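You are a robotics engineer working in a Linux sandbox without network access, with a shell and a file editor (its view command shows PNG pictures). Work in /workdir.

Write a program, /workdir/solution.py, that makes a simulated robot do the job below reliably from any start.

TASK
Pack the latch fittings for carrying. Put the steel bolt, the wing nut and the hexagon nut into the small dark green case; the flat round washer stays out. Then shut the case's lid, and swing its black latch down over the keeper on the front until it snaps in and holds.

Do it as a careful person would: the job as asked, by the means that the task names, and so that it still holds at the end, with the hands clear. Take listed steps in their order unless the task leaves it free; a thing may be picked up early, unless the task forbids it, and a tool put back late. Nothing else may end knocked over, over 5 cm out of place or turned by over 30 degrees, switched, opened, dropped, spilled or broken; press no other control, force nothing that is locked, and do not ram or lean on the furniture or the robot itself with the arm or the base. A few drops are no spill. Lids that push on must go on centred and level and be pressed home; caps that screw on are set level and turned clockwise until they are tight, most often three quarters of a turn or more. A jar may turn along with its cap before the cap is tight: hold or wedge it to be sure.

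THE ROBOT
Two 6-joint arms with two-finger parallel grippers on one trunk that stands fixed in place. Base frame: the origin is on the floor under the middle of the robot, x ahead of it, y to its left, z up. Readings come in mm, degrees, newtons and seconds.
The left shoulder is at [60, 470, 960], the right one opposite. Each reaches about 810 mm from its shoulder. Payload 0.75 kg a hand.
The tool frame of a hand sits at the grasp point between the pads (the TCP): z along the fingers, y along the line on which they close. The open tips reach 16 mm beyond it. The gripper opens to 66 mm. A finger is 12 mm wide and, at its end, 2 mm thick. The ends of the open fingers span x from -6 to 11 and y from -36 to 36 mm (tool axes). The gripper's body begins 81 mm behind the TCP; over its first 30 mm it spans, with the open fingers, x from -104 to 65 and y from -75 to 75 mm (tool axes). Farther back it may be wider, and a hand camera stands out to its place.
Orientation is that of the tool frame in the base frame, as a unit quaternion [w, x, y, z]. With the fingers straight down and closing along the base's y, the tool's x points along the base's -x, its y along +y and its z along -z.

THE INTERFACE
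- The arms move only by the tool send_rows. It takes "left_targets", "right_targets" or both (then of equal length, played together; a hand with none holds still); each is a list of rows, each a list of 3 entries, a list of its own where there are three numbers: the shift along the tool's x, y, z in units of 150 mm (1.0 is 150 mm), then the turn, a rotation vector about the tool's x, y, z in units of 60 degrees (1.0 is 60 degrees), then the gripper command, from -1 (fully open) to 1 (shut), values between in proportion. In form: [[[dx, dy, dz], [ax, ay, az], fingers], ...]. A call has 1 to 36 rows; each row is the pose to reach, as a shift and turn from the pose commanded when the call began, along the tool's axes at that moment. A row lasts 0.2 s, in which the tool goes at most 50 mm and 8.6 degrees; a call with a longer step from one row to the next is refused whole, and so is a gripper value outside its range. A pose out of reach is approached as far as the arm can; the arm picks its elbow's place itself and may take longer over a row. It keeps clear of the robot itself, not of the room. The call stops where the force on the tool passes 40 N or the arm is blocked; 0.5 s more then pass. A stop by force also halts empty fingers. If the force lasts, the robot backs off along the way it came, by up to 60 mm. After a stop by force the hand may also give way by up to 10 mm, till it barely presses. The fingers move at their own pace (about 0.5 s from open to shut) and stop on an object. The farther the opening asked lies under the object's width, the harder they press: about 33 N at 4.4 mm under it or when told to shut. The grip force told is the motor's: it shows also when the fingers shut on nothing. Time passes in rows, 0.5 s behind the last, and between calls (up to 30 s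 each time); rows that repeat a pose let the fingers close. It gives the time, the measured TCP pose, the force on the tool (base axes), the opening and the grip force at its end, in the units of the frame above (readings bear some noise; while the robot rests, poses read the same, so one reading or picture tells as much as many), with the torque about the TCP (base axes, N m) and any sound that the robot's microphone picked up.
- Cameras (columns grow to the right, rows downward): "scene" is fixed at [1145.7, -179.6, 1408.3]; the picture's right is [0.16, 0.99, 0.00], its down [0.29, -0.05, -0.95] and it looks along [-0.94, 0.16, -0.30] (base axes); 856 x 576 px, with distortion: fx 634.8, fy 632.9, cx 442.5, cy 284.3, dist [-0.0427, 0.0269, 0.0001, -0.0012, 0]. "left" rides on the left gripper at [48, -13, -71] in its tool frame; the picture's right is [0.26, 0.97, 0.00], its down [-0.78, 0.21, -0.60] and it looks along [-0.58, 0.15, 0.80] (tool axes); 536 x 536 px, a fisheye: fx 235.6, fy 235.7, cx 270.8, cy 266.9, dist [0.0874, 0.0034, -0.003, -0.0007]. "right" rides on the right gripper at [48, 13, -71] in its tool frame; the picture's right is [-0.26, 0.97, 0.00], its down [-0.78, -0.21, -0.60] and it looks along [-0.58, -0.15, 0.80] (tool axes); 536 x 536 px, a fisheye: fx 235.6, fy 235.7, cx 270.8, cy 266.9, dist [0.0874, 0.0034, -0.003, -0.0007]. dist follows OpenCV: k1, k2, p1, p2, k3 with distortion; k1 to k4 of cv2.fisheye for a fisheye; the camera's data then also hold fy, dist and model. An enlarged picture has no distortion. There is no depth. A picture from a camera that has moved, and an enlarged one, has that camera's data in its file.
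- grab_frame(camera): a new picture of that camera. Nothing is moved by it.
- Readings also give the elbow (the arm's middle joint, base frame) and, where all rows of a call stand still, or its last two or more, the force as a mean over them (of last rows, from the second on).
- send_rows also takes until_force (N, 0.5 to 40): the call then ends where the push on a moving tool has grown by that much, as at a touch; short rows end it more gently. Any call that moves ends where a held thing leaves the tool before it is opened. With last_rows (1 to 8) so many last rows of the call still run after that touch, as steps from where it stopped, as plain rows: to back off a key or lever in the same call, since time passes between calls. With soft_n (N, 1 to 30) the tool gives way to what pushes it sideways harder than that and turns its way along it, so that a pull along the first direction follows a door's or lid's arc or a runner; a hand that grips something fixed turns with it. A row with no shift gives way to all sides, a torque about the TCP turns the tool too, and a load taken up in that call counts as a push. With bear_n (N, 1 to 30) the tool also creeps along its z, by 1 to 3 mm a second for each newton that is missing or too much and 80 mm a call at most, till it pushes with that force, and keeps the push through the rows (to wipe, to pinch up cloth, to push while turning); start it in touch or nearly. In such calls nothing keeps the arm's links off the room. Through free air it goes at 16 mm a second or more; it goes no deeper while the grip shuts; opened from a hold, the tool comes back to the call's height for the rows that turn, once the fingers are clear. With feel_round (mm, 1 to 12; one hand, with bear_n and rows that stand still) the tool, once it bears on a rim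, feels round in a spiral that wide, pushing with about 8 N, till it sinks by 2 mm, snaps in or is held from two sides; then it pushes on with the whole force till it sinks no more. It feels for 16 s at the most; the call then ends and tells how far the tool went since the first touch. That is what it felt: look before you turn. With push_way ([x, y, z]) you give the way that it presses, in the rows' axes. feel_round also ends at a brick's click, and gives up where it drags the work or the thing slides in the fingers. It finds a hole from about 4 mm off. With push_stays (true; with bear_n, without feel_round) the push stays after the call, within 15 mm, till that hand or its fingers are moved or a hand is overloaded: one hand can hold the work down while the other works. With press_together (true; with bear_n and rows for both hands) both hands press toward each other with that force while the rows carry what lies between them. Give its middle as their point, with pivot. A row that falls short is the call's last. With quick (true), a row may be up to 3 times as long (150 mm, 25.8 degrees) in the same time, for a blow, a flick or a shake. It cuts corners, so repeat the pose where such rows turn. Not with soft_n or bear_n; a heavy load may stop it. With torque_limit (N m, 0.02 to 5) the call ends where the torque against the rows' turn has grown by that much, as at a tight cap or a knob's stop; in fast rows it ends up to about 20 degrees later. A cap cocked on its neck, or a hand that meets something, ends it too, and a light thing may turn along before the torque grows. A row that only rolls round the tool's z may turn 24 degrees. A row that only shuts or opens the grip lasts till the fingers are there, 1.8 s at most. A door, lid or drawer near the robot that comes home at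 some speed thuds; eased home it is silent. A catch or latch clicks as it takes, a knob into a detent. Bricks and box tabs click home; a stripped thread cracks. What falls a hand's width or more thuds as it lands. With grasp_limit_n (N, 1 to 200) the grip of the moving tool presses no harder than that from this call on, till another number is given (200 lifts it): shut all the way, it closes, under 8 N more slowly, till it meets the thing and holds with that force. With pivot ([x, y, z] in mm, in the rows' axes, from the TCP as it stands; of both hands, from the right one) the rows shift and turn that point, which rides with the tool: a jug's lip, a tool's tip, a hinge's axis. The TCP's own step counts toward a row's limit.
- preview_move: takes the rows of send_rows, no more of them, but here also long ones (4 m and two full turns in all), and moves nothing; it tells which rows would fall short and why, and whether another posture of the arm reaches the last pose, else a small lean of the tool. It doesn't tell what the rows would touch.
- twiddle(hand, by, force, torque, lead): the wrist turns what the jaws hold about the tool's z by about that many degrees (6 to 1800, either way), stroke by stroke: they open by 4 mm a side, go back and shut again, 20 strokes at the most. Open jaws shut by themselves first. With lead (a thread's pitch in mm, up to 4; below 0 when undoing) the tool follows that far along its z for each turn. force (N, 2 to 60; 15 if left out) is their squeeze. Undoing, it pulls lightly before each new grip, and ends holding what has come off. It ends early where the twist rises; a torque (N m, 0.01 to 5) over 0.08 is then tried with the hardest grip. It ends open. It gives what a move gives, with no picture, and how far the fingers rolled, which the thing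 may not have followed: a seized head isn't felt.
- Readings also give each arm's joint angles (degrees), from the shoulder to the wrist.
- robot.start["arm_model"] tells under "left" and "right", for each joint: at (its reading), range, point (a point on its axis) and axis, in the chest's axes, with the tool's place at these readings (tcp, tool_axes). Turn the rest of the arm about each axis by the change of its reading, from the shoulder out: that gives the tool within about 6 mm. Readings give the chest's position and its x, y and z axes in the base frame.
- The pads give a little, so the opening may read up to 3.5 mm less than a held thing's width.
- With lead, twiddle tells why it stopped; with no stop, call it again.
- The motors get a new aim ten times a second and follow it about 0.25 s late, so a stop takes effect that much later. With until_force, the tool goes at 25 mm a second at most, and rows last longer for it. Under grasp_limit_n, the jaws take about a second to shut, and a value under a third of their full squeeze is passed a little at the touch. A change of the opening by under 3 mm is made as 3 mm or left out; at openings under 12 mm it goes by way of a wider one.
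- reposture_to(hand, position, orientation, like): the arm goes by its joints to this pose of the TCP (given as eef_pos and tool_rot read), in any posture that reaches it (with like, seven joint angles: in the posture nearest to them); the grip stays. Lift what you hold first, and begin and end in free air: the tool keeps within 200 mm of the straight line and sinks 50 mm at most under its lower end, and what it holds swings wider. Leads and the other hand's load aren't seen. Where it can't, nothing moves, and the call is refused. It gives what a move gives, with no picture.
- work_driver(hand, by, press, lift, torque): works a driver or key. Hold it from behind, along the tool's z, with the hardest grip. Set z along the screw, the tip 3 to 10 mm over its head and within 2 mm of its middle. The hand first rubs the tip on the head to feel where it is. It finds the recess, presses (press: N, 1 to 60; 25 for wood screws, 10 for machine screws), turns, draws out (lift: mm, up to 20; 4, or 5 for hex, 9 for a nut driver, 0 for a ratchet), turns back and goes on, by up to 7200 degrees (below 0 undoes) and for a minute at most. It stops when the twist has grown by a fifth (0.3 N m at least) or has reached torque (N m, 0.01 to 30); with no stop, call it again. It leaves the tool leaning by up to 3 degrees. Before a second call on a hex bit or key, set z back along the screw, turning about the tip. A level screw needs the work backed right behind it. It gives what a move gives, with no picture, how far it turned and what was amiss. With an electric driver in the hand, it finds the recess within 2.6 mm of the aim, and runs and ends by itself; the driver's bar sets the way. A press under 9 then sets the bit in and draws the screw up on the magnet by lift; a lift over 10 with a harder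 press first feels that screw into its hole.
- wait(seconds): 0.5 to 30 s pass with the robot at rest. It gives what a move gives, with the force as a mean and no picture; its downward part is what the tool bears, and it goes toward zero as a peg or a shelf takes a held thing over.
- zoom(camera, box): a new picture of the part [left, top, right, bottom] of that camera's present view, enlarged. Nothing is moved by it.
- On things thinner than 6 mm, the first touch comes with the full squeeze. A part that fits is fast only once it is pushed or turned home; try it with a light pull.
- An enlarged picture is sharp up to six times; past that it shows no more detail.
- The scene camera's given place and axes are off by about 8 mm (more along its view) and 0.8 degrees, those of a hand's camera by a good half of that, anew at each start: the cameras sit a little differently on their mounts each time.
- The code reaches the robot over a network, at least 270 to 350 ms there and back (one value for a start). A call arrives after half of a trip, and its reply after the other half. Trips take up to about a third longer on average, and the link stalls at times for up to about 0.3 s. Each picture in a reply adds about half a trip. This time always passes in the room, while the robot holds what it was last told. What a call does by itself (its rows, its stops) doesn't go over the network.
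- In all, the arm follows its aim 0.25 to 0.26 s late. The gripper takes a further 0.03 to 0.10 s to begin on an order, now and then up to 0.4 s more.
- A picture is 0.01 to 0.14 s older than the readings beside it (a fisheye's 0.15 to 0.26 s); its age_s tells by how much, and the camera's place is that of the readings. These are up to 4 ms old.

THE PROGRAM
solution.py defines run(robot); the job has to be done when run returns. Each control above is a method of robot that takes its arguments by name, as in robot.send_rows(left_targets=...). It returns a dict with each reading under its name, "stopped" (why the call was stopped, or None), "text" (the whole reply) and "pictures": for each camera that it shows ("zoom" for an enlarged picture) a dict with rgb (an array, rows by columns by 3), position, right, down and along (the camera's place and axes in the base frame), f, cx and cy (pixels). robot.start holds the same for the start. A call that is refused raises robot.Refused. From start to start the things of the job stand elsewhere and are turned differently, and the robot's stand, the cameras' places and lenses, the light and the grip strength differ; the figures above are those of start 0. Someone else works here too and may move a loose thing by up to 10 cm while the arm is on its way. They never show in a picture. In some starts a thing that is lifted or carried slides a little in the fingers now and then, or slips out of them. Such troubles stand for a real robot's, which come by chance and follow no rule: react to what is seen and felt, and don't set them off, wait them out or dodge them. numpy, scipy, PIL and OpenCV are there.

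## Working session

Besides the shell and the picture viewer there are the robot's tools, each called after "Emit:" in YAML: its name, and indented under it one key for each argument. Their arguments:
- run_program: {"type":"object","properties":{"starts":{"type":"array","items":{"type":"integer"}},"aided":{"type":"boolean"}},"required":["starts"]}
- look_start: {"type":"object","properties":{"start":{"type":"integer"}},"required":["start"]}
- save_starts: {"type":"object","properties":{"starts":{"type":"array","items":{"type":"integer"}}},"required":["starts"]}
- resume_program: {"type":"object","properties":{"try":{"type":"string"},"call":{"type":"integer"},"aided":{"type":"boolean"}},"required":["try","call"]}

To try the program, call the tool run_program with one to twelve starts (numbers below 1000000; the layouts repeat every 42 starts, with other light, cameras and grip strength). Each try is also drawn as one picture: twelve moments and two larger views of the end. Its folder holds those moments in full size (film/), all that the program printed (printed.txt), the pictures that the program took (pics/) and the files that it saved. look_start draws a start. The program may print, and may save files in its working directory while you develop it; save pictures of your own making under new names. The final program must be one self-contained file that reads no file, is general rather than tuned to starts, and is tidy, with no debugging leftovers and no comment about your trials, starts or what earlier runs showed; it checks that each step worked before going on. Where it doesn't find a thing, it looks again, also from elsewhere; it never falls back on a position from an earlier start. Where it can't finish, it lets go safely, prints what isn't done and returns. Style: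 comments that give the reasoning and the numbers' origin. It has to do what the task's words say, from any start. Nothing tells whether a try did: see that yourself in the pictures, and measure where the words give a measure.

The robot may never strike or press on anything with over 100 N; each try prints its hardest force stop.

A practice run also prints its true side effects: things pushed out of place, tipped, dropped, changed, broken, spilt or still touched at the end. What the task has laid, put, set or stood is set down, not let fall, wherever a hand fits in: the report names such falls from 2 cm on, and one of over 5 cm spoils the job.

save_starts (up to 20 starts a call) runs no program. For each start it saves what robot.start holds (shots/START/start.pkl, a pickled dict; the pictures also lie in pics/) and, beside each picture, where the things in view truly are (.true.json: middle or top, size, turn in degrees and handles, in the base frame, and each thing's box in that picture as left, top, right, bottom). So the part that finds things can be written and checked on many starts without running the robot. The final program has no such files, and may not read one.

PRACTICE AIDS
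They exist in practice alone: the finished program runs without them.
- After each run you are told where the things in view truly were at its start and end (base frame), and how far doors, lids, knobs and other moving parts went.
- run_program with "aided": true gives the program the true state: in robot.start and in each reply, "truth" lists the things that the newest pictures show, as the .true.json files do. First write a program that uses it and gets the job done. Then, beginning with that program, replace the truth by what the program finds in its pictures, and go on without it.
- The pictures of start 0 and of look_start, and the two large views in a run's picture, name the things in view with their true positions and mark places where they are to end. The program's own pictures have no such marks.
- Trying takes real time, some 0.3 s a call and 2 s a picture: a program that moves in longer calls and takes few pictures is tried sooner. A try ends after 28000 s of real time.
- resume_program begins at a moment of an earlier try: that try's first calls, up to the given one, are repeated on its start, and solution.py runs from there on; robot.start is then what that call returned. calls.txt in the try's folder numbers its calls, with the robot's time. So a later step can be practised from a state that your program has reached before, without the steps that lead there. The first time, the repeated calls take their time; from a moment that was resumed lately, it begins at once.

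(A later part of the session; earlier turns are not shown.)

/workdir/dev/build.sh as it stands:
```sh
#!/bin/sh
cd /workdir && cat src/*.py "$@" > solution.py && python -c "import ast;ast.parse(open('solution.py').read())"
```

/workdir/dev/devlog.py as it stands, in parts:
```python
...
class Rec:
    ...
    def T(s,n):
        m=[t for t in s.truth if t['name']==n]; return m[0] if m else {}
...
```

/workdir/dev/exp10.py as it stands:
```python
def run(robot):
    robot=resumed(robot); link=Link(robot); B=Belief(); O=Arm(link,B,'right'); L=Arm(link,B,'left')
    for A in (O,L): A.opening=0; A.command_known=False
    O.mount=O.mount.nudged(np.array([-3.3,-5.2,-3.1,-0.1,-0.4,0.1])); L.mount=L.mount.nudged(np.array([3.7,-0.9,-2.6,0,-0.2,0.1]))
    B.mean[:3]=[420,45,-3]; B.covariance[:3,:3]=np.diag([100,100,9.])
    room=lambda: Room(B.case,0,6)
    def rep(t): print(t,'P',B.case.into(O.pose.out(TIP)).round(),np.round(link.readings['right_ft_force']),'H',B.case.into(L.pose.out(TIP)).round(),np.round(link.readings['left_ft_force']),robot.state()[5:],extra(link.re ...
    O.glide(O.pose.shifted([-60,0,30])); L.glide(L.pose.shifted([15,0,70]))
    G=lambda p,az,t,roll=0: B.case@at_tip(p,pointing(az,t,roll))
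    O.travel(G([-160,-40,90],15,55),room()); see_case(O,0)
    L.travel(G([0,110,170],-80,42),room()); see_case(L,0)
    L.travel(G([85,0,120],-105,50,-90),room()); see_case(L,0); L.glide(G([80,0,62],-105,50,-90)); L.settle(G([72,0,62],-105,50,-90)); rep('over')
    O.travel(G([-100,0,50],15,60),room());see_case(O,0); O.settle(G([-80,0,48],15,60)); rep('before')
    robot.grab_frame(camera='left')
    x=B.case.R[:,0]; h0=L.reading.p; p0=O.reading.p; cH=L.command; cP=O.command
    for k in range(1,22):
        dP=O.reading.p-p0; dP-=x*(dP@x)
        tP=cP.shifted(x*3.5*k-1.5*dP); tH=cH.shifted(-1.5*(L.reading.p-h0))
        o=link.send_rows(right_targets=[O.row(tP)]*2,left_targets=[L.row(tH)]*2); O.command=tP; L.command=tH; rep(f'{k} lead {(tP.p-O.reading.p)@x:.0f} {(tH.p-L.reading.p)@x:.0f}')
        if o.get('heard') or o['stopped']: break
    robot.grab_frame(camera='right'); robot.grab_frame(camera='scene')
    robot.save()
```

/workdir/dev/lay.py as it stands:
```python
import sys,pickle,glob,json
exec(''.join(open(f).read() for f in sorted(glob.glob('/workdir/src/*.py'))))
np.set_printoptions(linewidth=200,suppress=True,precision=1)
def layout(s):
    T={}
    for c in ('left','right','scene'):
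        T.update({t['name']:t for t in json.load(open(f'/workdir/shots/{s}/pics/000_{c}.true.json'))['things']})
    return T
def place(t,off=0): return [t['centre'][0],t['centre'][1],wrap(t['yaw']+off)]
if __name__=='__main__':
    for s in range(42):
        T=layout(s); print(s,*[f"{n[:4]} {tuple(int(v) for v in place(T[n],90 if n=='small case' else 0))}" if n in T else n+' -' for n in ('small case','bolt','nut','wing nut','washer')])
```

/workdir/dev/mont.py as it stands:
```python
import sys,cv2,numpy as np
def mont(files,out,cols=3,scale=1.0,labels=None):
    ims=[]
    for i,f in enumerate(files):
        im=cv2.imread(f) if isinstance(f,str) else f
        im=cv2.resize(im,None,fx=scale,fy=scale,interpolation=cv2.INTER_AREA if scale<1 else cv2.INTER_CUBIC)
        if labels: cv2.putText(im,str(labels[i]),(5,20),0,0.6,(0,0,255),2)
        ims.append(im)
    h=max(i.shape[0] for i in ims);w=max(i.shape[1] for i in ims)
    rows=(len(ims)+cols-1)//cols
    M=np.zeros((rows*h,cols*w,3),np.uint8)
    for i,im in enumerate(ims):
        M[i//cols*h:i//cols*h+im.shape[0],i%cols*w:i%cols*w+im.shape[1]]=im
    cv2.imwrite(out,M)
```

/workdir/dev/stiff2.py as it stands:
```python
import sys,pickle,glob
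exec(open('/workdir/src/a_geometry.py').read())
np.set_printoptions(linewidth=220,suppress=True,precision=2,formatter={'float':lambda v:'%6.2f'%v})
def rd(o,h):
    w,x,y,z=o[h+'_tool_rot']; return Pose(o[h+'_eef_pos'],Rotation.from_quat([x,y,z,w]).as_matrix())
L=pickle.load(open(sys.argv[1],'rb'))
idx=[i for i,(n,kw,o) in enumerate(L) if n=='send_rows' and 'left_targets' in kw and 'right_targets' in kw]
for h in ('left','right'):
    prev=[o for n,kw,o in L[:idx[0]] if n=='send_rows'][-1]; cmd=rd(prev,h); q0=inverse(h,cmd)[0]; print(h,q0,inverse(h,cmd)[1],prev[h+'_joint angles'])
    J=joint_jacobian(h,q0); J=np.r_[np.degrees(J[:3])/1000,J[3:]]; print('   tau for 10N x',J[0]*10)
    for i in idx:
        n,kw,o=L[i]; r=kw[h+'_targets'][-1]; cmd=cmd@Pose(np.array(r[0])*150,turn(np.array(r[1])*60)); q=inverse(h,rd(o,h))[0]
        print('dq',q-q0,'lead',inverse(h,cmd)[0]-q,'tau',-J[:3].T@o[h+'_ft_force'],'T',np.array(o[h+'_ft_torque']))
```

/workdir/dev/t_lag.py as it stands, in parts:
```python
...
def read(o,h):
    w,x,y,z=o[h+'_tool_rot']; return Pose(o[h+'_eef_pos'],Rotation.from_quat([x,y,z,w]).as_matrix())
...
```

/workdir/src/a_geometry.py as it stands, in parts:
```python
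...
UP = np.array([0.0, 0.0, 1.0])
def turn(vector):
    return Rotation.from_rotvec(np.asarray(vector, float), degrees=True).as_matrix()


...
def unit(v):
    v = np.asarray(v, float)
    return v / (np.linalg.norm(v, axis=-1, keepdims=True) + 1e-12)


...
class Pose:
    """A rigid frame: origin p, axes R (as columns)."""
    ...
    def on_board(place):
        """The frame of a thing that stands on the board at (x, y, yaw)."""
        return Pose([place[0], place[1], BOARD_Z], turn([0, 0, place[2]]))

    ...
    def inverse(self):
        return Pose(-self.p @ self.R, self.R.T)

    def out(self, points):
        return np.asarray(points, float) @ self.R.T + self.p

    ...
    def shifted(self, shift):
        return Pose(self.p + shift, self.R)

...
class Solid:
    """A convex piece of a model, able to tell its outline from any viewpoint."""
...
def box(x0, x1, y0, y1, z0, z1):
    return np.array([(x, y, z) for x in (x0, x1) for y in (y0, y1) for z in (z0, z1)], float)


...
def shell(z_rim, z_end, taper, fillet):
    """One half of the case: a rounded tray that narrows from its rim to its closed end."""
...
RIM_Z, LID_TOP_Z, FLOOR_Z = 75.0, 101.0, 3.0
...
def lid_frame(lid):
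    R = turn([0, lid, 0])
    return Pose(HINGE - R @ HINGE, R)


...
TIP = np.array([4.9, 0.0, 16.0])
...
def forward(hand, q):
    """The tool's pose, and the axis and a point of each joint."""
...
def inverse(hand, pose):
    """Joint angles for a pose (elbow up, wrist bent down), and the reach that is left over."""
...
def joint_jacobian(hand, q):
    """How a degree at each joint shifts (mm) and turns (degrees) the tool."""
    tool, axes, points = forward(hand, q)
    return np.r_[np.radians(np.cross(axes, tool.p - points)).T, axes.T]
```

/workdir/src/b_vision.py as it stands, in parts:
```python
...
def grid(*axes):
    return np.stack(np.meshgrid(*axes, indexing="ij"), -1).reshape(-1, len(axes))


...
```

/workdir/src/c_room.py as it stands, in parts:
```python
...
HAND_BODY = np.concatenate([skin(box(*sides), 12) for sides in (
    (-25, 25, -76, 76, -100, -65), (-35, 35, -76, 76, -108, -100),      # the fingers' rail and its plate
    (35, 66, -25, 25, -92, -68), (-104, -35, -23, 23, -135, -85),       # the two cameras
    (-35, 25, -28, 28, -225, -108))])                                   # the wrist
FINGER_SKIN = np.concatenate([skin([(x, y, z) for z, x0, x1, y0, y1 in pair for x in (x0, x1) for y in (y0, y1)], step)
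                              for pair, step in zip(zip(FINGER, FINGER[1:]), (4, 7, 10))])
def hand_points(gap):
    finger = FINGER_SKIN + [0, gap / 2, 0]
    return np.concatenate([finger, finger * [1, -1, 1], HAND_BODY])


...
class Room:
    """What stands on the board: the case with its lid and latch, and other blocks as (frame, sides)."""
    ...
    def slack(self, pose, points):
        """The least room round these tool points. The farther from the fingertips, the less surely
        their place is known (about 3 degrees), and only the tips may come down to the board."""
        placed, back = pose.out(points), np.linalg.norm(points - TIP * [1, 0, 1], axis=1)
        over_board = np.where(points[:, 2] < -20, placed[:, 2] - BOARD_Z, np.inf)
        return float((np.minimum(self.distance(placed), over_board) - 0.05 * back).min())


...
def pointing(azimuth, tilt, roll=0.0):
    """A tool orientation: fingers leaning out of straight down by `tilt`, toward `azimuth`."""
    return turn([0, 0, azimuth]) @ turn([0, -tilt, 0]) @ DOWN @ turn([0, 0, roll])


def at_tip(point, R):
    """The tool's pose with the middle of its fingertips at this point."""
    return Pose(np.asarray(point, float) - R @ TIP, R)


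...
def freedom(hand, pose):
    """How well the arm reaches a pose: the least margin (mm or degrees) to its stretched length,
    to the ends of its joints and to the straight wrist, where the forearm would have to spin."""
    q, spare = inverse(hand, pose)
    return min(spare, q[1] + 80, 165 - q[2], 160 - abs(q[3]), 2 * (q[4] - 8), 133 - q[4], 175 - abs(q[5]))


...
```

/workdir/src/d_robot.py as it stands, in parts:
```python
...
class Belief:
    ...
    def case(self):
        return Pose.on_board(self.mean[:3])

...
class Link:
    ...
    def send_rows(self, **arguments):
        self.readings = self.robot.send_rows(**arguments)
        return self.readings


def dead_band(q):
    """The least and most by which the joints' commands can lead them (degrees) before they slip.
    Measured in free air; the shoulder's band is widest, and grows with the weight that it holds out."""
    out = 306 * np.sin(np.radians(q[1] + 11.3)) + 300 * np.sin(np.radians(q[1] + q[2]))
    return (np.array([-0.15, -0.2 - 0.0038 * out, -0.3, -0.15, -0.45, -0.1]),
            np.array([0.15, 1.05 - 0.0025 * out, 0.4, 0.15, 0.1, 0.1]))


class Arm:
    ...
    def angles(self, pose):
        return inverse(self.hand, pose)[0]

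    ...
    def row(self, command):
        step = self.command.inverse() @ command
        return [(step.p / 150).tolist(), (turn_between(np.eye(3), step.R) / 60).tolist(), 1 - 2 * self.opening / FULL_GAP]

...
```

```bash
cd /workdir && python dev/stiff2.py runs/019_start23/log.pkl | cut -c1-170; python - <<'E'
import pickle
L=pickle.load(open('/workdir/runs/019_start23/log.pkl','rb'))
for n,kw,o in L:
    if n=='send_rows' and len(kw)==2: print(o['left_joint angles'],o['left_ft_force'],o['right_joint angles'],o['right_ft_force'])
E
```

```text
left [-29.63  46.26  43.79 -47.75  83.95  -9.42] 24.180309290903324 [29.6, 46.4, 0.0, 43.6, 47.7, 84.0, 9.4]
   tau for 10N x [  4.14   0.26  -1.17   0.66  -1.81   0.00]
dq [ -0.14   0.11  -0.70   0.09   0.62  -0.43] lead [ -0.53  -0.44   0.61   0.15  -0.06   0.16] tau [  2.45  -2.88  -4.90  -1.08  -4.43   0.00] T [ -0.27  -0.13   0.20]
dq [ -0.14  -0.12   0.24   0.13  -0.25   0.02] lead [ -0.78  -0.20   0.14   0.01   0.70  -0.07] tau [ -4.51   2.50   4.54   0.47   4.27  -0.00] T [  0.00   0.27  -0.19]
dq [ -0.09  -0.04   0.10   0.07   0.03  -0.08] lead [ -1.14  -0.09  -0.07   0.00   1.07  -0.19] tau [ -2.28  -1.19  -0.49  -0.78   0.26  -0.00] T [ -0.01  -0.16   0.18]
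dq [ -0.09  -0.01   0.02   0.07   0.06  -0.11] lead [ -1.48  -0.10   0.20  -0.02   1.10  -0.10] tau [ -4.84   0.26   2.31  -0.45   2.94  -0.00] T [ -0.15  -0.10   0.21]
dq [ -0.10   0.07  -0.19   0.15   0.27  -0.28] lead [ -1.78  -0.13   0.56  -0.16   1.08   0.09] tau [ -2.71  -0.71  -0.32  -0.79   0.16  -0.00] T [ -0.27  -0.20   0.39]
dq [ -0.09   0.05  -0.14   0.15   0.25  -0.25] lead [ -2.10  -0.09   0.74  -0.25   1.20   0.15] tau [ -4.14  -0.41   0.09  -0.97   0.51  -0.00] T [ -0.31  -0.18   0.39]
dq [ -0.09   0.11  -0.21   0.19   0.22  -0.38] lead [ -2.43  -0.08   0.91  -0.35   1.45   0.27] tau [ -0.57   0.26   1.46   0.30   1.73  -0.00] T [ -0.05   0.11  -0.06]
right [ 79.66  31.66  79.39 -67.68  60.54 101.27] 103.80526372058296 [79.6, 31.8, 0.0, 79.2, -67.6, 60.6, 101.1]
   tau for 10N x [ -5.19   0.03  -0.37  -0.75   0.58   0.00]
dq [ -0.48  -0.07  -0.48   0.32   0.06  -0.59] lead [ -0.26   0.51  -0.10  -0.03   0.47   0.03] tau [  1.41  -1.19  -4.25  -1.48  -2.57  -0.00] T [  0.13  -0.03   0.34]
dq [ -0.51  -0.01  -0.55  -0.12   0.30  -0.14] lead [ -0.46   0.47   0.20   0.12   0.27  -0.13] tau [ -1.12   0.36  -0.67  -0.38  -0.45  -0.00] T [  0.07   0.18   0.20]
dq [ -0.51  -0.02  -0.63   0.26   0.35  -0.68] lead [ -0.92   0.45   0.31  -0.17   0.18   0.20] tau [ -1.36  -0.62  -2.77  -1.23  -1.38  -0.00] T [  0.06  -0.09   0.14]
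dq [ -0.50  -0.05  -0.50  -0.19   0.12   0.02] lead [ -1.39   0.48   0.21  -0.06   0.48  -0.23] tau [ -5.47   1.70   1.93   0.14   1.41   0.00] T [ -0.13   0.15  -0.28]
dq [ -0.51  -0.01  -0.60   0.10   0.27  -0.52] lead [ -1.86   0.46   0.24  -0.25   0.54  -0.03] tau [ -5.24   0.20  -0.27  -0.72   0.58   0.00] T [  0.16  -0.02   0.36]
dq [ -0.50   0.05  -0.68   0.23   0.31  -0.49] lead [ -2.33   0.37   0.36  -0.67   0.49   0.22] tau [ -6.98   0.51  -0.41  -0.97   0.61   0.00] T [ -0.10  -0.16  -0.09]
dq [ -0.44  -0.03  -0.57   0.05   0.19  -0.24] lead [ -2.86   0.42   0.28  -0.69   0.68  -0.04] tau [ -0.98  -0.03   0.33   0.01   0.40   0.00] T [ -0.03  -0.01  -0.01]
[29.8, 46.5, 0.0, 42.9, 47.6, 84.6, 9.8] [-18.4, 12.0, -6.1] [79.2, 31.8, 0.0, 78.6, -67.2, 60.7, 100.5] [-5.0, -15.5, -2.7]
[29.8, 46.3, 0.0, 43.7, 47.6, 83.8, 9.5] [19.4, -8.2, 5.4] [79.1, 31.8, 0.0, 78.6, -67.6, 60.8, 101.0] [-3.9, -3.5, 0.5]
[29.8, 46.4, 0.0, 43.6, 47.6, 84.1, 9.6] [2.8, 2.6, -2.0] [79.1, 31.8, 0.0, 78.6, -67.4, 60.8, 100.6] [-7.5, -9.8, -1.5]
[29.7, 46.3, 0.0, 43.8, 47.6, 84.0, 9.5] [14.8, -3.0, 1.2] [79.1, 31.8, 0.0, 78.7, -67.7, 60.7, 101.1] [-7.8, 5.5, 3.2]
[29.7, 46.3, 0.0, 43.7, 47.7, 84.2, 9.6] [2.7, 3.7, -1.2] [79.1, 31.8, 0.0, 78.7, -67.6, 60.8, 100.7] [-10.1, 0.0, 0.3]
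[29.7, 46.3, 0.0, 43.8, 47.7, 84.1, 9.6] [5.1, 4.7, -0.6] [79.1, 31.8, 0.0, 78.7, -67.5, 60.8, 100.7] [-13.9, -0.9, 0.8]
[29.7, 46.4, 0.0, 43.7, 47.6, 84.1, 9.7] [7.0, -5.4, 0.9] [79.2, 31.8, 0.0, 78.7, -67.6, 60.8, 101.0] [-1.0, 1.8, 0.0]
```

```bash
cd /workdir && python - <<'E'
s=open('dev/exp10.py').read()
a=s.index("    x=B.case.R[:,0]"); b=s.index("    robot.grab_frame(camera='right')")
s=s[:a]+'''    x=B.case.R[:,0]; y=B.case.R[:,1]; K=np.array([2.8,2.8,4,1.5,2,1.])
    def plan(A,shifts,forces):
        start=A.reading; last=A.angles(start); lead=np.clip(A.angles(A.command)-last,*dead_band(last)); out=[]
        for sh,F in zip(shifts,forces):
            q=A.angles(start.shifted(sh)); lead=np.clip(lead+8*(q-last),*dead_band(q)); last=q
            tau=np.degrees(joint_jacobian(A.hand,q)[:3]).T@F/1000
            out.append(forward(A.hand,q+lead+tau/K)[0])
        return out
    Fs=np.r_[np.zeros(4),np.arange(1,41)]; shifts=[-y*0.45*(i+1) for i in range(len(Fs))]
    cP=plan(O,shifts,[x*(F+2) for F in Fs]); cH=plan(L,shifts,[(-x-0.2*UP)*F*.9 for F in Fs])
    for k in range(0,len(Fs),4):
        o=link.send_rows(right_targets=[O.row(c) for c in cP[k:k+4]],left_targets=[L.row(c) for c in cH[k:k+4]]); O.command=cP[k+3]; L.command=cH[k+3]
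        rep(f'{Fs[k+3]} lead1 {(O.angles(O.command)-O.angles(O.reading))[0]:.1f} {(L.angles(L.command)-L.angles(L.reading))[0]:.1f}')
        if o.get('heard') or o['stopped']: break
'''+s[b:]
s=s.replace("G([72,0,62]","G([72,6,62]").replace("G([-80,0,48]","G([-80,4,46]")
open('dev/exp12.py','w').write(s)
E
dev/build.sh dev/devlog.py dev/exp12.py
```

```text
(no output)
```

Emit:
resume_program:
  try: "runs/015_start23"
  call: 32
  aided: true

```text
start 23: the program ran to its end; ended at 125 s after 28 calls; force stops 0; side effects: bit case is still touched; bit case lid is still touched; bit case latch1 is still touched; picture: runs/020_start23/film.png
truly, at the start (base frame, mm): bolt middle [306.0, 244.0, 930.0], turned 66.0 degrees; small case middle [410.0, 49.0, 958.0], turned -92.0 degrees; wing nut middle [501.0, -112.0, 931.0], turned -122.0 degrees; nut middle [501.0, 167.0, 925.0], turned 30.0 degrees; small case lid middle [513.0, 46.0, 1054.0], turned to 105.0 degrees (shut 0.0, open 105.0); small case latch middle [531.0, 45.0, 1139.0], turned to 80.0 degrees (shut 0.0, open 80.0); glue spreader middle [575.0, 605.0, 1021.0], turned -65.0 degrees; used sanding disc middle [535.0, 455.0, 851.0], turned -90.0 degrees; grinder pad middle [535.0, 455.0, 844.0], turned to 0.0 degrees (shut 0.0, open 360.0); cut-off glue bottle middle [575.0, 605.0, 885.0], turned -90.0 degrees; washer middle [500.0, -160.0, 922.0], turned -90.0 degrees; laminate chip middle [390.0, -315.0, 751.0], turned -30.0 degrees; laminate chip middle [475.0, 535.0, 751.0], turned -65.0 degrees
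truly, at the end (base frame, mm): small case middle [411.0, 42.0, 958.0], turned -91.0 degrees; wing nut middle [501.0, -112.0, 931.0], turned -122.0 degrees; nut middle [501.0, 167.0, 925.0], turned 30.0 degrees; small case lid middle [416.0, 42.0, 1015.0], turned to -0.0 degrees (shut 0.0, open 105.0); small case latch middle [343.0, 43.0, 987.0], turned to -0.0 degrees (shut 0.0, open 80.0); laminated sleeve middle [483.0, 27.0, 835.0], turned -86.0 degrees; washer middle [500.0, -160.0, 922.0], turned -90.0 degrees; flat file middle [605.0, 375.0, 752.0], turned 3.0 degrees; used sanding disc middle [535.0, 455.0, 851.0], turned -90.0 degrees
truly, parts that move: small case lid turns from 0 (shut) to 105 (open) degrees: 105 at the start, -0 to 105 on the way, -0 at the end; small case latch turns from 0 (shut) to 80 (open) degrees: 80 at the start, -0 to 80 on the way, -0 at the end; grinder pad turns from 0 (shut) to 360 (open) degrees: 0 at the start, 0 to 0 on the way, 0 at the end
see right 105 112 [ 0.8 -2.2  4.  -2.4  0.5  1.  -4.2 -1.8 -0.1] [420.  45.  -3.]
see left 187 238 [ 6.4 -5.   8.3 -2.6 -3.   0.3  0.   0.2 -0.1] [415.8  43.2  -3.1]
see left 19 144 [ 3.9  1.1  3.7 -0.1  0.2 -0.2 -2.2  1.4 -0.2] [415.9  43.4  -3.2]
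over P [-156.  -43.   93.] [ 2. 15. -1.] H [72.  6. 63.] [-21.  12.  -5.] [407.0, 49.0, 958.0] yaw -92.0 tilt 0 lid -0.0 latch 5.8 []
see right 84 91 [ 7.3  0.9 -2.2 -0.1  0.2  0.6  1.2  2.7  0.5] [415.9  43.4  -3.2]
before P [-79.   5.  46.] [ 4. 18. -2.] H [72.  6. 63.] [-18.   9.  -4.] [408.0, 49.0, 958.0] yaw -92.0 tilt 0 lid -0.0 latch 5.7 []
0.0 lead1 -0.1 -0.1 P [-77.   4.  45.] [-1. 11. -3.] H [71.  4. 62.] [-18.  12.  -5.] [411.0, 49.0, 958.0] yaw -92.0 tilt 0 lid -0.0 latch 5.6 []
4.0 lead1 -0.9 -0.6 P [-76.   2.  43.] [-2. 22. -2.] H [71.  3. 64.] [-14.  12.  -1.] [411.0, 48.0, 959.0] yaw -93.0 tilt 1 lid -0.0 latch 5.1 []
8.0 lead1 -1.5 -1.3 P [-75.  -0.  44.] [-4. 22. -3.] H [72.  2. 63.] [-10.  10.  -1.] [412.0, 47.0, 959.0] yaw -93.0 tilt 1 lid -0.0 latch 4.7 []
12.0 lead1 -2.3 -2.0 P [-74.  -2.  44.] [-10.  18.  -4.] H [72.  2. 63.] [9. 4. 4.] [412.0, 47.0, 959.0] yaw -93.0 tilt 0 lid -0.0 latch 4.2 []
16.0 lead1 -3.0 -2.5 P [-74.  -3.  44.] [-14.  12.  -3.] H [72.  1. 62.] [-9. 14. -1.] [411.0, 44.0, 959.0] yaw -92.0 tilt 0 lid -0.0 latch 3.7 []
20.0 lead1 -3.4 -3.0 P [-72.  -6.  43.] [-16.  22.  -2.] H [71. -1. 62.] [ 2. 12.  2.] [411.0, 42.0, 958.0] yaw -91.0 tilt 0 lid -0.0 latch -0.0 ['heard: click']
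```

```bash
cd /workdir && cat > dev/t_stop2.py <<'E'
exec(open('/workdir/dev/lay.py').read().split("if __name__")[0])
S=[Solid(p) for p in (shell(RIM_Z,0,5.3,7.4),shell(75.8,LID_TOP_Z,6.6,12),box(60,73,22,62,72,80),box(60,73,-62,-22,72,80),box(-43,53,-77.6,77.6,63.5,75))]
ys=np.arange(-100,101,1.);zs=np.arange(0,130,1.)
G=grid(ys,zs); XB=np.full(len(G),-999.)
for s in S:
    P=s.planes; pos=P[:,0]>1e-6; neg=P[:,0]<-1e-6; zero=~pos&~neg
    t=-(G@P[:,1:3].T+P[:,3])/np.where(zero,1,P[:,0])
    hi=t[:,pos].min(1); lo=t[:,neg].max(1); ok=(hi>=lo)&np.all((G@P[zero,1:3].T+P[zero,3])<=1e-6,axis=1)
    XB=np.where(ok,np.maximum(XB,hi),XB)
XB=XB.reshape(len(ys),len(zs))
def back(p): return XB[np.clip(np.round(p[:,1]+100).astype(int),0,200),np.clip(np.round(p[:,2]).astype(int),0,129)]
def dist(p): return np.min([np.max(p@s.planes[:,:3].T+s.planes[:,3],1) for s in S[:2]+S[4:]],0)
fs=FINGER_SKIN
out=[]
d_hat=unit([np.cos(np.radians(-45)),np.sin(np.radians(-45)),0.05])
for az,t,roll in grid(np.arange(50,116,5),np.arange(35,91,5),np.arange(-180,180,15)):
    R=pointing(-az,t,roll); c=R[:,2]@d_hat; reach=216*c+np.sqrt((216*c)**2+580**2-216**2)
    if reach<625: continue
    for gap in (0,66):
        for side in ((1,) if gap==0 else (1,-1)):
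            tip=TIP+[0,side*gap/2,0]
            if gap and (R[:,1]*side)[0]<0.2: continue
            f1=(fs+[0,gap/2,0])*[1,side,1]; f2=(fs+[0,gap/2,0])*[1,-side,1]
            f=np.r_[f1,f2] if gap==0 else f1; rest=HAND_BODY if gap==0 else np.r_[HAND_BODY,f2]
            f=(f-tip)@R.T; rest=(rest-tip)@R.T
            for y0,z0 in grid([-10,0,10],[55,65,75,82]):
                p=f+[0,y0,z0]; need=back(p)-p[:,0]; i=need.argmax(); x=need[i]
                if abs(p[i,1])>16: continue
                far=need[np.abs(p[:,1])>25].max()
                p2=p+[0,0,10]; lean=np.degrees(np.arctan2(x-(back(p2)-p2[:,0]).max(),10))
                if lean>35: continue
                b=rest+[x,y0,z0]
                if b[:,2].min()<15: continue
                sl=dist(b[::2]).min()
                if sl>5: out.append((round(reach),round(lean),round(sl),round(x-far),'az',int(az),'t',int(t),'roll',int(roll),'gap',gap*side,'tip',round(x),int(y0),int(z0),'touch',p[i,1:].round()))
out.sort(key=lambda o:-o[0]); pickle.dump(out,open('/tmp/stop.pkl','wb'))
for lim,ms in ((35,5),(25,5),(25,10),(15,8),(15,12)):
    print(lim,ms)
    for o in [o for o in out if o[1]<=lim and o[2]>=ms and o[3]>=1][:7]: print('  ',*o)
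E
time python dev/t_stop2.py
```

```text
35 5
   685 34 12 2 az 70 t 45 roll -45 gap 66 tip 71 -10 82 touch [12. 94.]
   682 34 10 5 az 80 t 50 roll -45 gap 0 tip 72 -10 82 touch [ 3. 94.]
   682 34 17 3 az 80 t 50 roll -45 gap 0 tip 72 0 82 touch [13. 94.]
   680 28 11 2 az 90 t 60 roll -60 gap 0 tip 69 -10 82 touch [ 6. 94.]
   680 23 11 1 az 90 t 60 roll -45 gap 66 tip 67 -10 82 touch [-8. 79.]
   680 23 6 3 az 90 t 60 roll -30 gap 66 tip 66 -10 82 touch [-8. 78.]
   677 35 12 5 az 75 t 45 roll -45 gap 0 tip 72 -10 82 touch [-2. 94.]
25 5
   680 23 11 1 az 90 t 60 roll -45 gap 66 tip 67 -10 82 touch [-8. 79.]
   680 23 6 3 az 90 t 60 roll -30 gap 66 tip 66 -10 82 touch [-8. 78.]
   674 -21 11 1 az 100 t 85 roll -60 gap 66 tip 68 0 65 touch [ 1. 62.]
   674 -35 19 1 az 100 t 85 roll -60 gap 66 tip 68 10 65 touch [11. 62.]
   674 -20 6 2 az 100 t 85 roll -45 gap 66 tip 67 0 65 touch [ 1. 61.]
   674 -28 7 2 az 100 t 85 roll -45 gap 66 tip 67 10 65 touch [11. 61.]
   673 23 7 5 az 95 t 65 roll -30 gap 66 tip 66 -10 82 touch [-8. 78.]
25 10
   680 23 11 1 az 90 t 60 roll -45 gap 66 tip 67 -10 82 touch [-8. 79.]
   674 -21 11 1 az 100 t 85 roll -60 gap 66 tip 68 0 65 touch [ 1. 62.]
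   674 -35 19 1 az 100 t 85 roll -60 gap 66 tip 68 10 65 touch [11. 62.]
   671 24 23 1 az 85 t 50 roll -60 gap 66 tip 68 -10 82 touch [14. 93.]
   671 23 14 3 az 85 t 50 roll -45 gap 66 tip 67 -10 82 touch [-8. 79.]
   671 23 14 1 az 85 t 50 roll -45 gap 66 tip 67 0 82 touch [ 2. 79.]
   671 23 14 1 az 85 t 50 roll -45 gap 66 tip 67 10 82 touch [12. 79.]
15 8
   674 -21 11 1 az 100 t 85 roll -60 gap 66 tip 68 0 65 touch [ 1. 62.]
   674 -35 19 1 az 100 t 85 roll -60 gap 66 tip 68 10 65 touch [11. 62.]
   671 -4 8 1 az 100 t 80 roll -60 gap 66 tip 67 0 55 touch [ 1. 52.]
   671 -4 8 1 az 100 t 80 roll -60 gap 66 tip 67 10 55 touch [11. 52.]
   671 -41 18 1 az 100 t 80 roll -60 gap 66 tip 68 10 65 touch [11. 62.]
   657 -13 12 2 az 105 t 90 roll -75 gap 66 tip 69 0 65 touch [ 1. 64.]
   657 -38 22 2 az 105 t 90 roll -75 gap 66 tip 69 10 65 touch [11. 64.]
15 12
   674 -35 19 1 az 100 t 85 roll -60 gap 66 tip 68 10 65 touch [11. 62.]
   671 -41 18 1 az 100 t 80 roll -60 gap 66 tip 68 10 65 touch [11. 62.]
   657 -13 12 2 az 105 t 90 roll -75 gap 66 tip 69 0 65 touch [ 1. 64.]
   657 -38 22 2 az 105 t 90 roll -75 gap 66 tip 69 10 65 touch [11. 64.]
   657 -29 13 2 az 105 t 90 roll -60 gap 66 tip 69 0 75 touch [ 1. 72.]
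   655 -4 17 1 az 105 t 85 roll -75 gap 66 tip 68 10 55 touch [11. 54.]
   655 -39 21 1 az 105 t 85 roll -75 gap 66 tip 69 10 65 touch [11. 64.]
real	0m5.831s
user	0m5.927s
sys	0m0.104s
```

```bash
cd /workdir && cat > dev/t_lid.py <<'E'
exec(open('/workdir/dev/lay.py').read().split("if __name__")[0])
def P(case,sg,a,y,inw,ob1):
    ob=np.interp(a,[0,105],[-15,ob1]); inward=np.interp(a,[0,105],[20,inw])
    z=np.array([0,-sg,0]); x=np.array([-1.,0,0]); R=turn([0,0,sg*inward])@turn([-sg*ob,0,0])@np.array([x,np.cross(z,x),z]).T
    return case@lid_frame(a)@at_tip(np.array([-93,0,85])-R[:,2]*y,R)
def stop(case,sg,az=100,t=80,roll=-60):
    R=pointing(-sg*az,t,sg*roll); side=np.sign(R[0,1]); return case@Pose(np.array([68,sg*8,60])-R@(TIP+[0,side*33,0]),R)
for s in range(42):
    c=place(layout(s)['small case'],90); case=Pose.on_board(c); o=f'{s} {c}'
    for H,sg in (('left',1),('right',-1)):
        if sg*c[1]<-50: continue
        o+=f' {H} stop {freedom(H,stop(case,sg)):.0f} q6 {inverse(H,stop(case,sg))[0][5]:.0f} lid'
        for inw,ob1 in ((10,25),(25,25),(25,40),(35,45)):
            o+=f' {min(freedom(H,P(case,sg,a,y,inw,ob1)) for a,y in ((105,80),(105,0),(80,0),(60,0),(30,0),(0,0),(0,80))):.0f}'
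    print(o)
case=Pose.on_board([0,0,0])
for inw,ob1 in ((10,25),(25,25),(25,40),(35,45)):
    print([round(Room(case,a,None).slack(P(case,1,a,0,inw,ob1),hand_points(36))) for a in (105,60,30,0,-4)],P(case,1,105,0,inw,ob1).R[:,2].round(2)*100,P(case,1,0,0,inw,ob1).R[:,2].round(2)*100)
E
python dev/t_lid.py
```

```text
0 [405.0, 66.0, 6.0] left stop 65 q6 58 lid 2 2 2 -6
1 [475.0, 56.0, -8.0] left stop 22 q6 36 lid 21 -14 18 5
2 [446.0, 53.0, 1.0] left stop 60 q6 49 lid 27 27 26 15
3 [472.0, -43.0, -1.0] left stop 9 q6 28 lid -1 -38 -17 -36 right stop 56 q6 -44 lid 32 8 25 15
4 [435.0, 0.0, 0.0] left stop 64 q6 45 lid 20 14 17 5 right stop 64 q6 -45 lid 20 14 17 5
5 [435.0, 0.0, 0.0] left stop 64 q6 45 lid 20 14 17 5 right stop 64 q6 -45 lid 20 14 17 5
6 [421.0, 49.0, -8.0] left stop 52 q6 47 lid 28 24 28 28 right stop 68 q6 -49 lid -17 -17 -17 -17
7 [401.0, 11.0, -5.0] left stop 60 q6 49 lid 27 27 26 14 right stop 68 q6 -53 lid -10 -10 -10 -12
8 [488.0, 61.0, -1.0] left stop 40 q6 40 lid 34 -3 25 10
9 [342.0, 99.0, -4.0] left stop 56 q6 62 lid 10 10 10 10
10 [351.0, -39.0, -5.0] left stop 67 q6 51 lid 6 6 6 -7 right stop 64 q6 -63 lid -20 -20 -20 -20
11 [450.0, 68.0, -8.0] left stop 49 q6 44 lid 32 10 32 28
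12 [428.0, -28.0, 2.0] left stop 66 q6 45 lid 8 8 8 -7 right stop 60 q6 -48 lid 27 27 25 15
13 [475.0, -212.0, -2.0] right stop 44 q6 -53 lid 23 23 23 23
14 [458.0, 74.0, 0.0] left stop 56 q6 48 lid 28 28 28 24
15 [468.0, -6.0, 9.0] left stop 70 q6 46 lid -2 -2 -2 -11 right stop 4 q6 -27 lid 3 -33 -4 -17
16 [359.0, 15.0, 6.0] left stop 64 q6 61 lid -14 -14 -14 -14 right stop 64 q6 -51 lid 15 15 15 2
17 [406.0, 60.0, 2.0] left stop 62 q6 56 lid 15 15 15 5
18 [451.0, 28.0, -1.0] left stop 59 q6 45 lid 30 12 24 17 right stop 43 q6 -40 lid 19 -9 9 -11
19 [445.0, -76.0, 1.0] right stop 56 q6 -50 lid 26 26 26 25
20 [451.0, -17.0, 2.0] left stop 52 q6 42 lid 17 -1 12 -3 right stop 52 q6 -43 lid 32 4 24 11
21 [527.0, -88.0, -5.0] right stop 36 q6 -39 lid 29 -8 18 2
22 [456.0, -83.0, -4.0] right stop 59 q6 -51 lid 25 25 25 15
23 [410.0, 49.0, -2.0] left stop 59 q6 52 lid 24 24 24 16 right stop 70 q6 -46 lid -1 -1 -1 -11
24 [480.0, 56.0, -8.0] left stop 17 q6 34 lid 17 -18 14 2
25 [379.0, -4.0, 8.0] left stop 63 q6 59 lid -10 -10 -17 -10 right stop 59 q6 -49 lid 27 27 27 17
26 [515.0, 81.0, 4.0] left stop 41 q6 40 lid 34 -3 23 7
27 [435.0, 50.0, 0.0] left stop 59 q6 50 lid 27 27 27 15 right stop 41 q6 -39 lid 16 -12 4 -16
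28 [435.0, 50.0, 0.0] left stop 59 q6 50 lid 27 27 27 15 right stop 41 q6 -39 lid 16 -12 4 -16
29 [435.0, 50.0, 0.0] left stop 59 q6 50 lid 27 27 27 15 right stop 41 q6 -39 lid 16 -12 4 -16
30 [435.0, 50.0, 0.0] left stop 59 q6 50 lid 27 27 27 15 right stop 41 q6 -39 lid 16 -12 4 -16
31 [375.0, 24.0, -5.0] left stop 60 q6 53 lid 22 22 22 11 right stop 65 q6 -56 lid -18 -18 -18 -18
32 [429.0, 144.0, 0.0] left stop 51 q6 56 lid 18 18 18 18
33 [486.0, 29.0, 2.0] left stop 42 q6 40 lid 31 -6 17 -0 right stop 0 q6 -20 lid -7 -44 -21 -38
34 [454.0, 0.0, -8.0] left stop 18 q6 34 lid 14 -23 5 -9 right stop 71 q6 -48 lid -2 -2 -2 -13
35 [435.0, 50.0, 0.0] left stop 59 q6 50 lid 27 27 27 15 right stop 41 q6 -39 lid 16 -12 4 -16
36 [487.0, 48.0, -4.0] left stop 24 q6 36 lid 21 -16 13 -1 right stop 14 q6 -30 lid -0 -37 -22 -42
37 [432.0, -35.0, 6.0] left stop 70 q6 47 lid -7 -7 -7 -10 right stop 55 q6 -45 lid 30 16 30 25
38 [492.0, 83.0, -9.0] left stop 11 q6 33 lid 14 -21 14 3
39 [397.0, -68.0, 9.0] right stop 51 q6 -52 lid 23 23 23 23
40 [447.0, 42.0, 4.0] left stop 63 q6 50 lid 17 17 17 4 right stop 19 q6 -33 lid 10 -27 -6 -24
41 [396.0, -57.0, 3.0] right stop 58 q6 -54 lid 21 21 21 18
[18, 23, 29, 22, 12] [ 37. -89. -26.] [ 33. -91. -26.]
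[31, 33, 32, 22, 12] [ 31. -82. -48.] [ 33. -91. -26.]
[28, 32, 32, 22, 12] [ 54. -69. -48.] [ 33. -91. -26.]
[26, 32, 33, 22, 12] [ 58. -58. -57.] [ 33. -91. -26.]
```

```bash
cd /workdir && ls runs; ls runs/008_start1/pics 2>/dev/null | grep png | head -30; python - <<'E'
import glob,sys; sys.path.insert(0,'dev')
from mont import mont
fs=[]
for d in sorted(glob.glob('runs/008_*'))[:3]:
    p=[f for f in sorted(glob.glob(d+'/pics/*.png')) if 'scene' not in f and '000_' not in f]
    print(d,[x.split('/')[-1] for x in p]); fs+=p[:3]
mont(fs,'/tmp/m.png',3)
E
```

```text
002_start1
005_start21
006_start13
006_start26
006_start38
007_start0
008_start17
008_start23
008_start4
009_start23
010_start19
010_start23
011_start19
011_start23
012_start13
012_start23
013_start101
013_start102
013_start103
013_start104
014_start101
014_start102
014_start103
015_start23
016_start23
017_start23
018_start23
019_start23
020_start23
runs/008_start17 ['001_zoom.png', '003_left.png', '006_left.png', '008_left.png', '009_zoom.png', '012_left.png', '014_left.png', '017_left.png', '019_left.png', '022_left.png', '024_left.png', '027_left.png', '029_left.png', '033_right.png', '036_right.png', '038_right.png', '039_zoom.png', '042_right.png', '044_right.png', '047_right.png', '049_right.png', '052_right.png', '054_right.png', '057_right.png', '059_right.png']
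runs/008_start23 ['001_zoom.png', '003_left.png', '006_left.png', '008_left.png', '009_zoom.png', '012_left.png', '014_left.png', '017_left.png', '019_left.png', '022_left.png', '024_left.png', '027_left.png', '029_left.png', '033_right.png', '036_right.png', '038_right.png', '039_zoom.png', '042_right.png', '044_right.png', '047_right.png', '049_right.png', '052_right.png', '054_right.png', '057_right.png', '059_right.png']
runs/008_start4 ['001_zoom.png', '003_left.png', '006_left.png', '008_left.png', '009_zoom.png', '012_left.png', '014_left.png', '017_left.png', '019_left.png', '022_left.png', '024_left.png', '027_left.png', '029_left.png', '033_right.png', '036_right.png', '038_right.png', '039_zoom.png', '042_right.png', '044_right.png', '047_right.png', '049_right.png', '052_right.png', '054_right.png', '057_right.png', '059_right.png']
```

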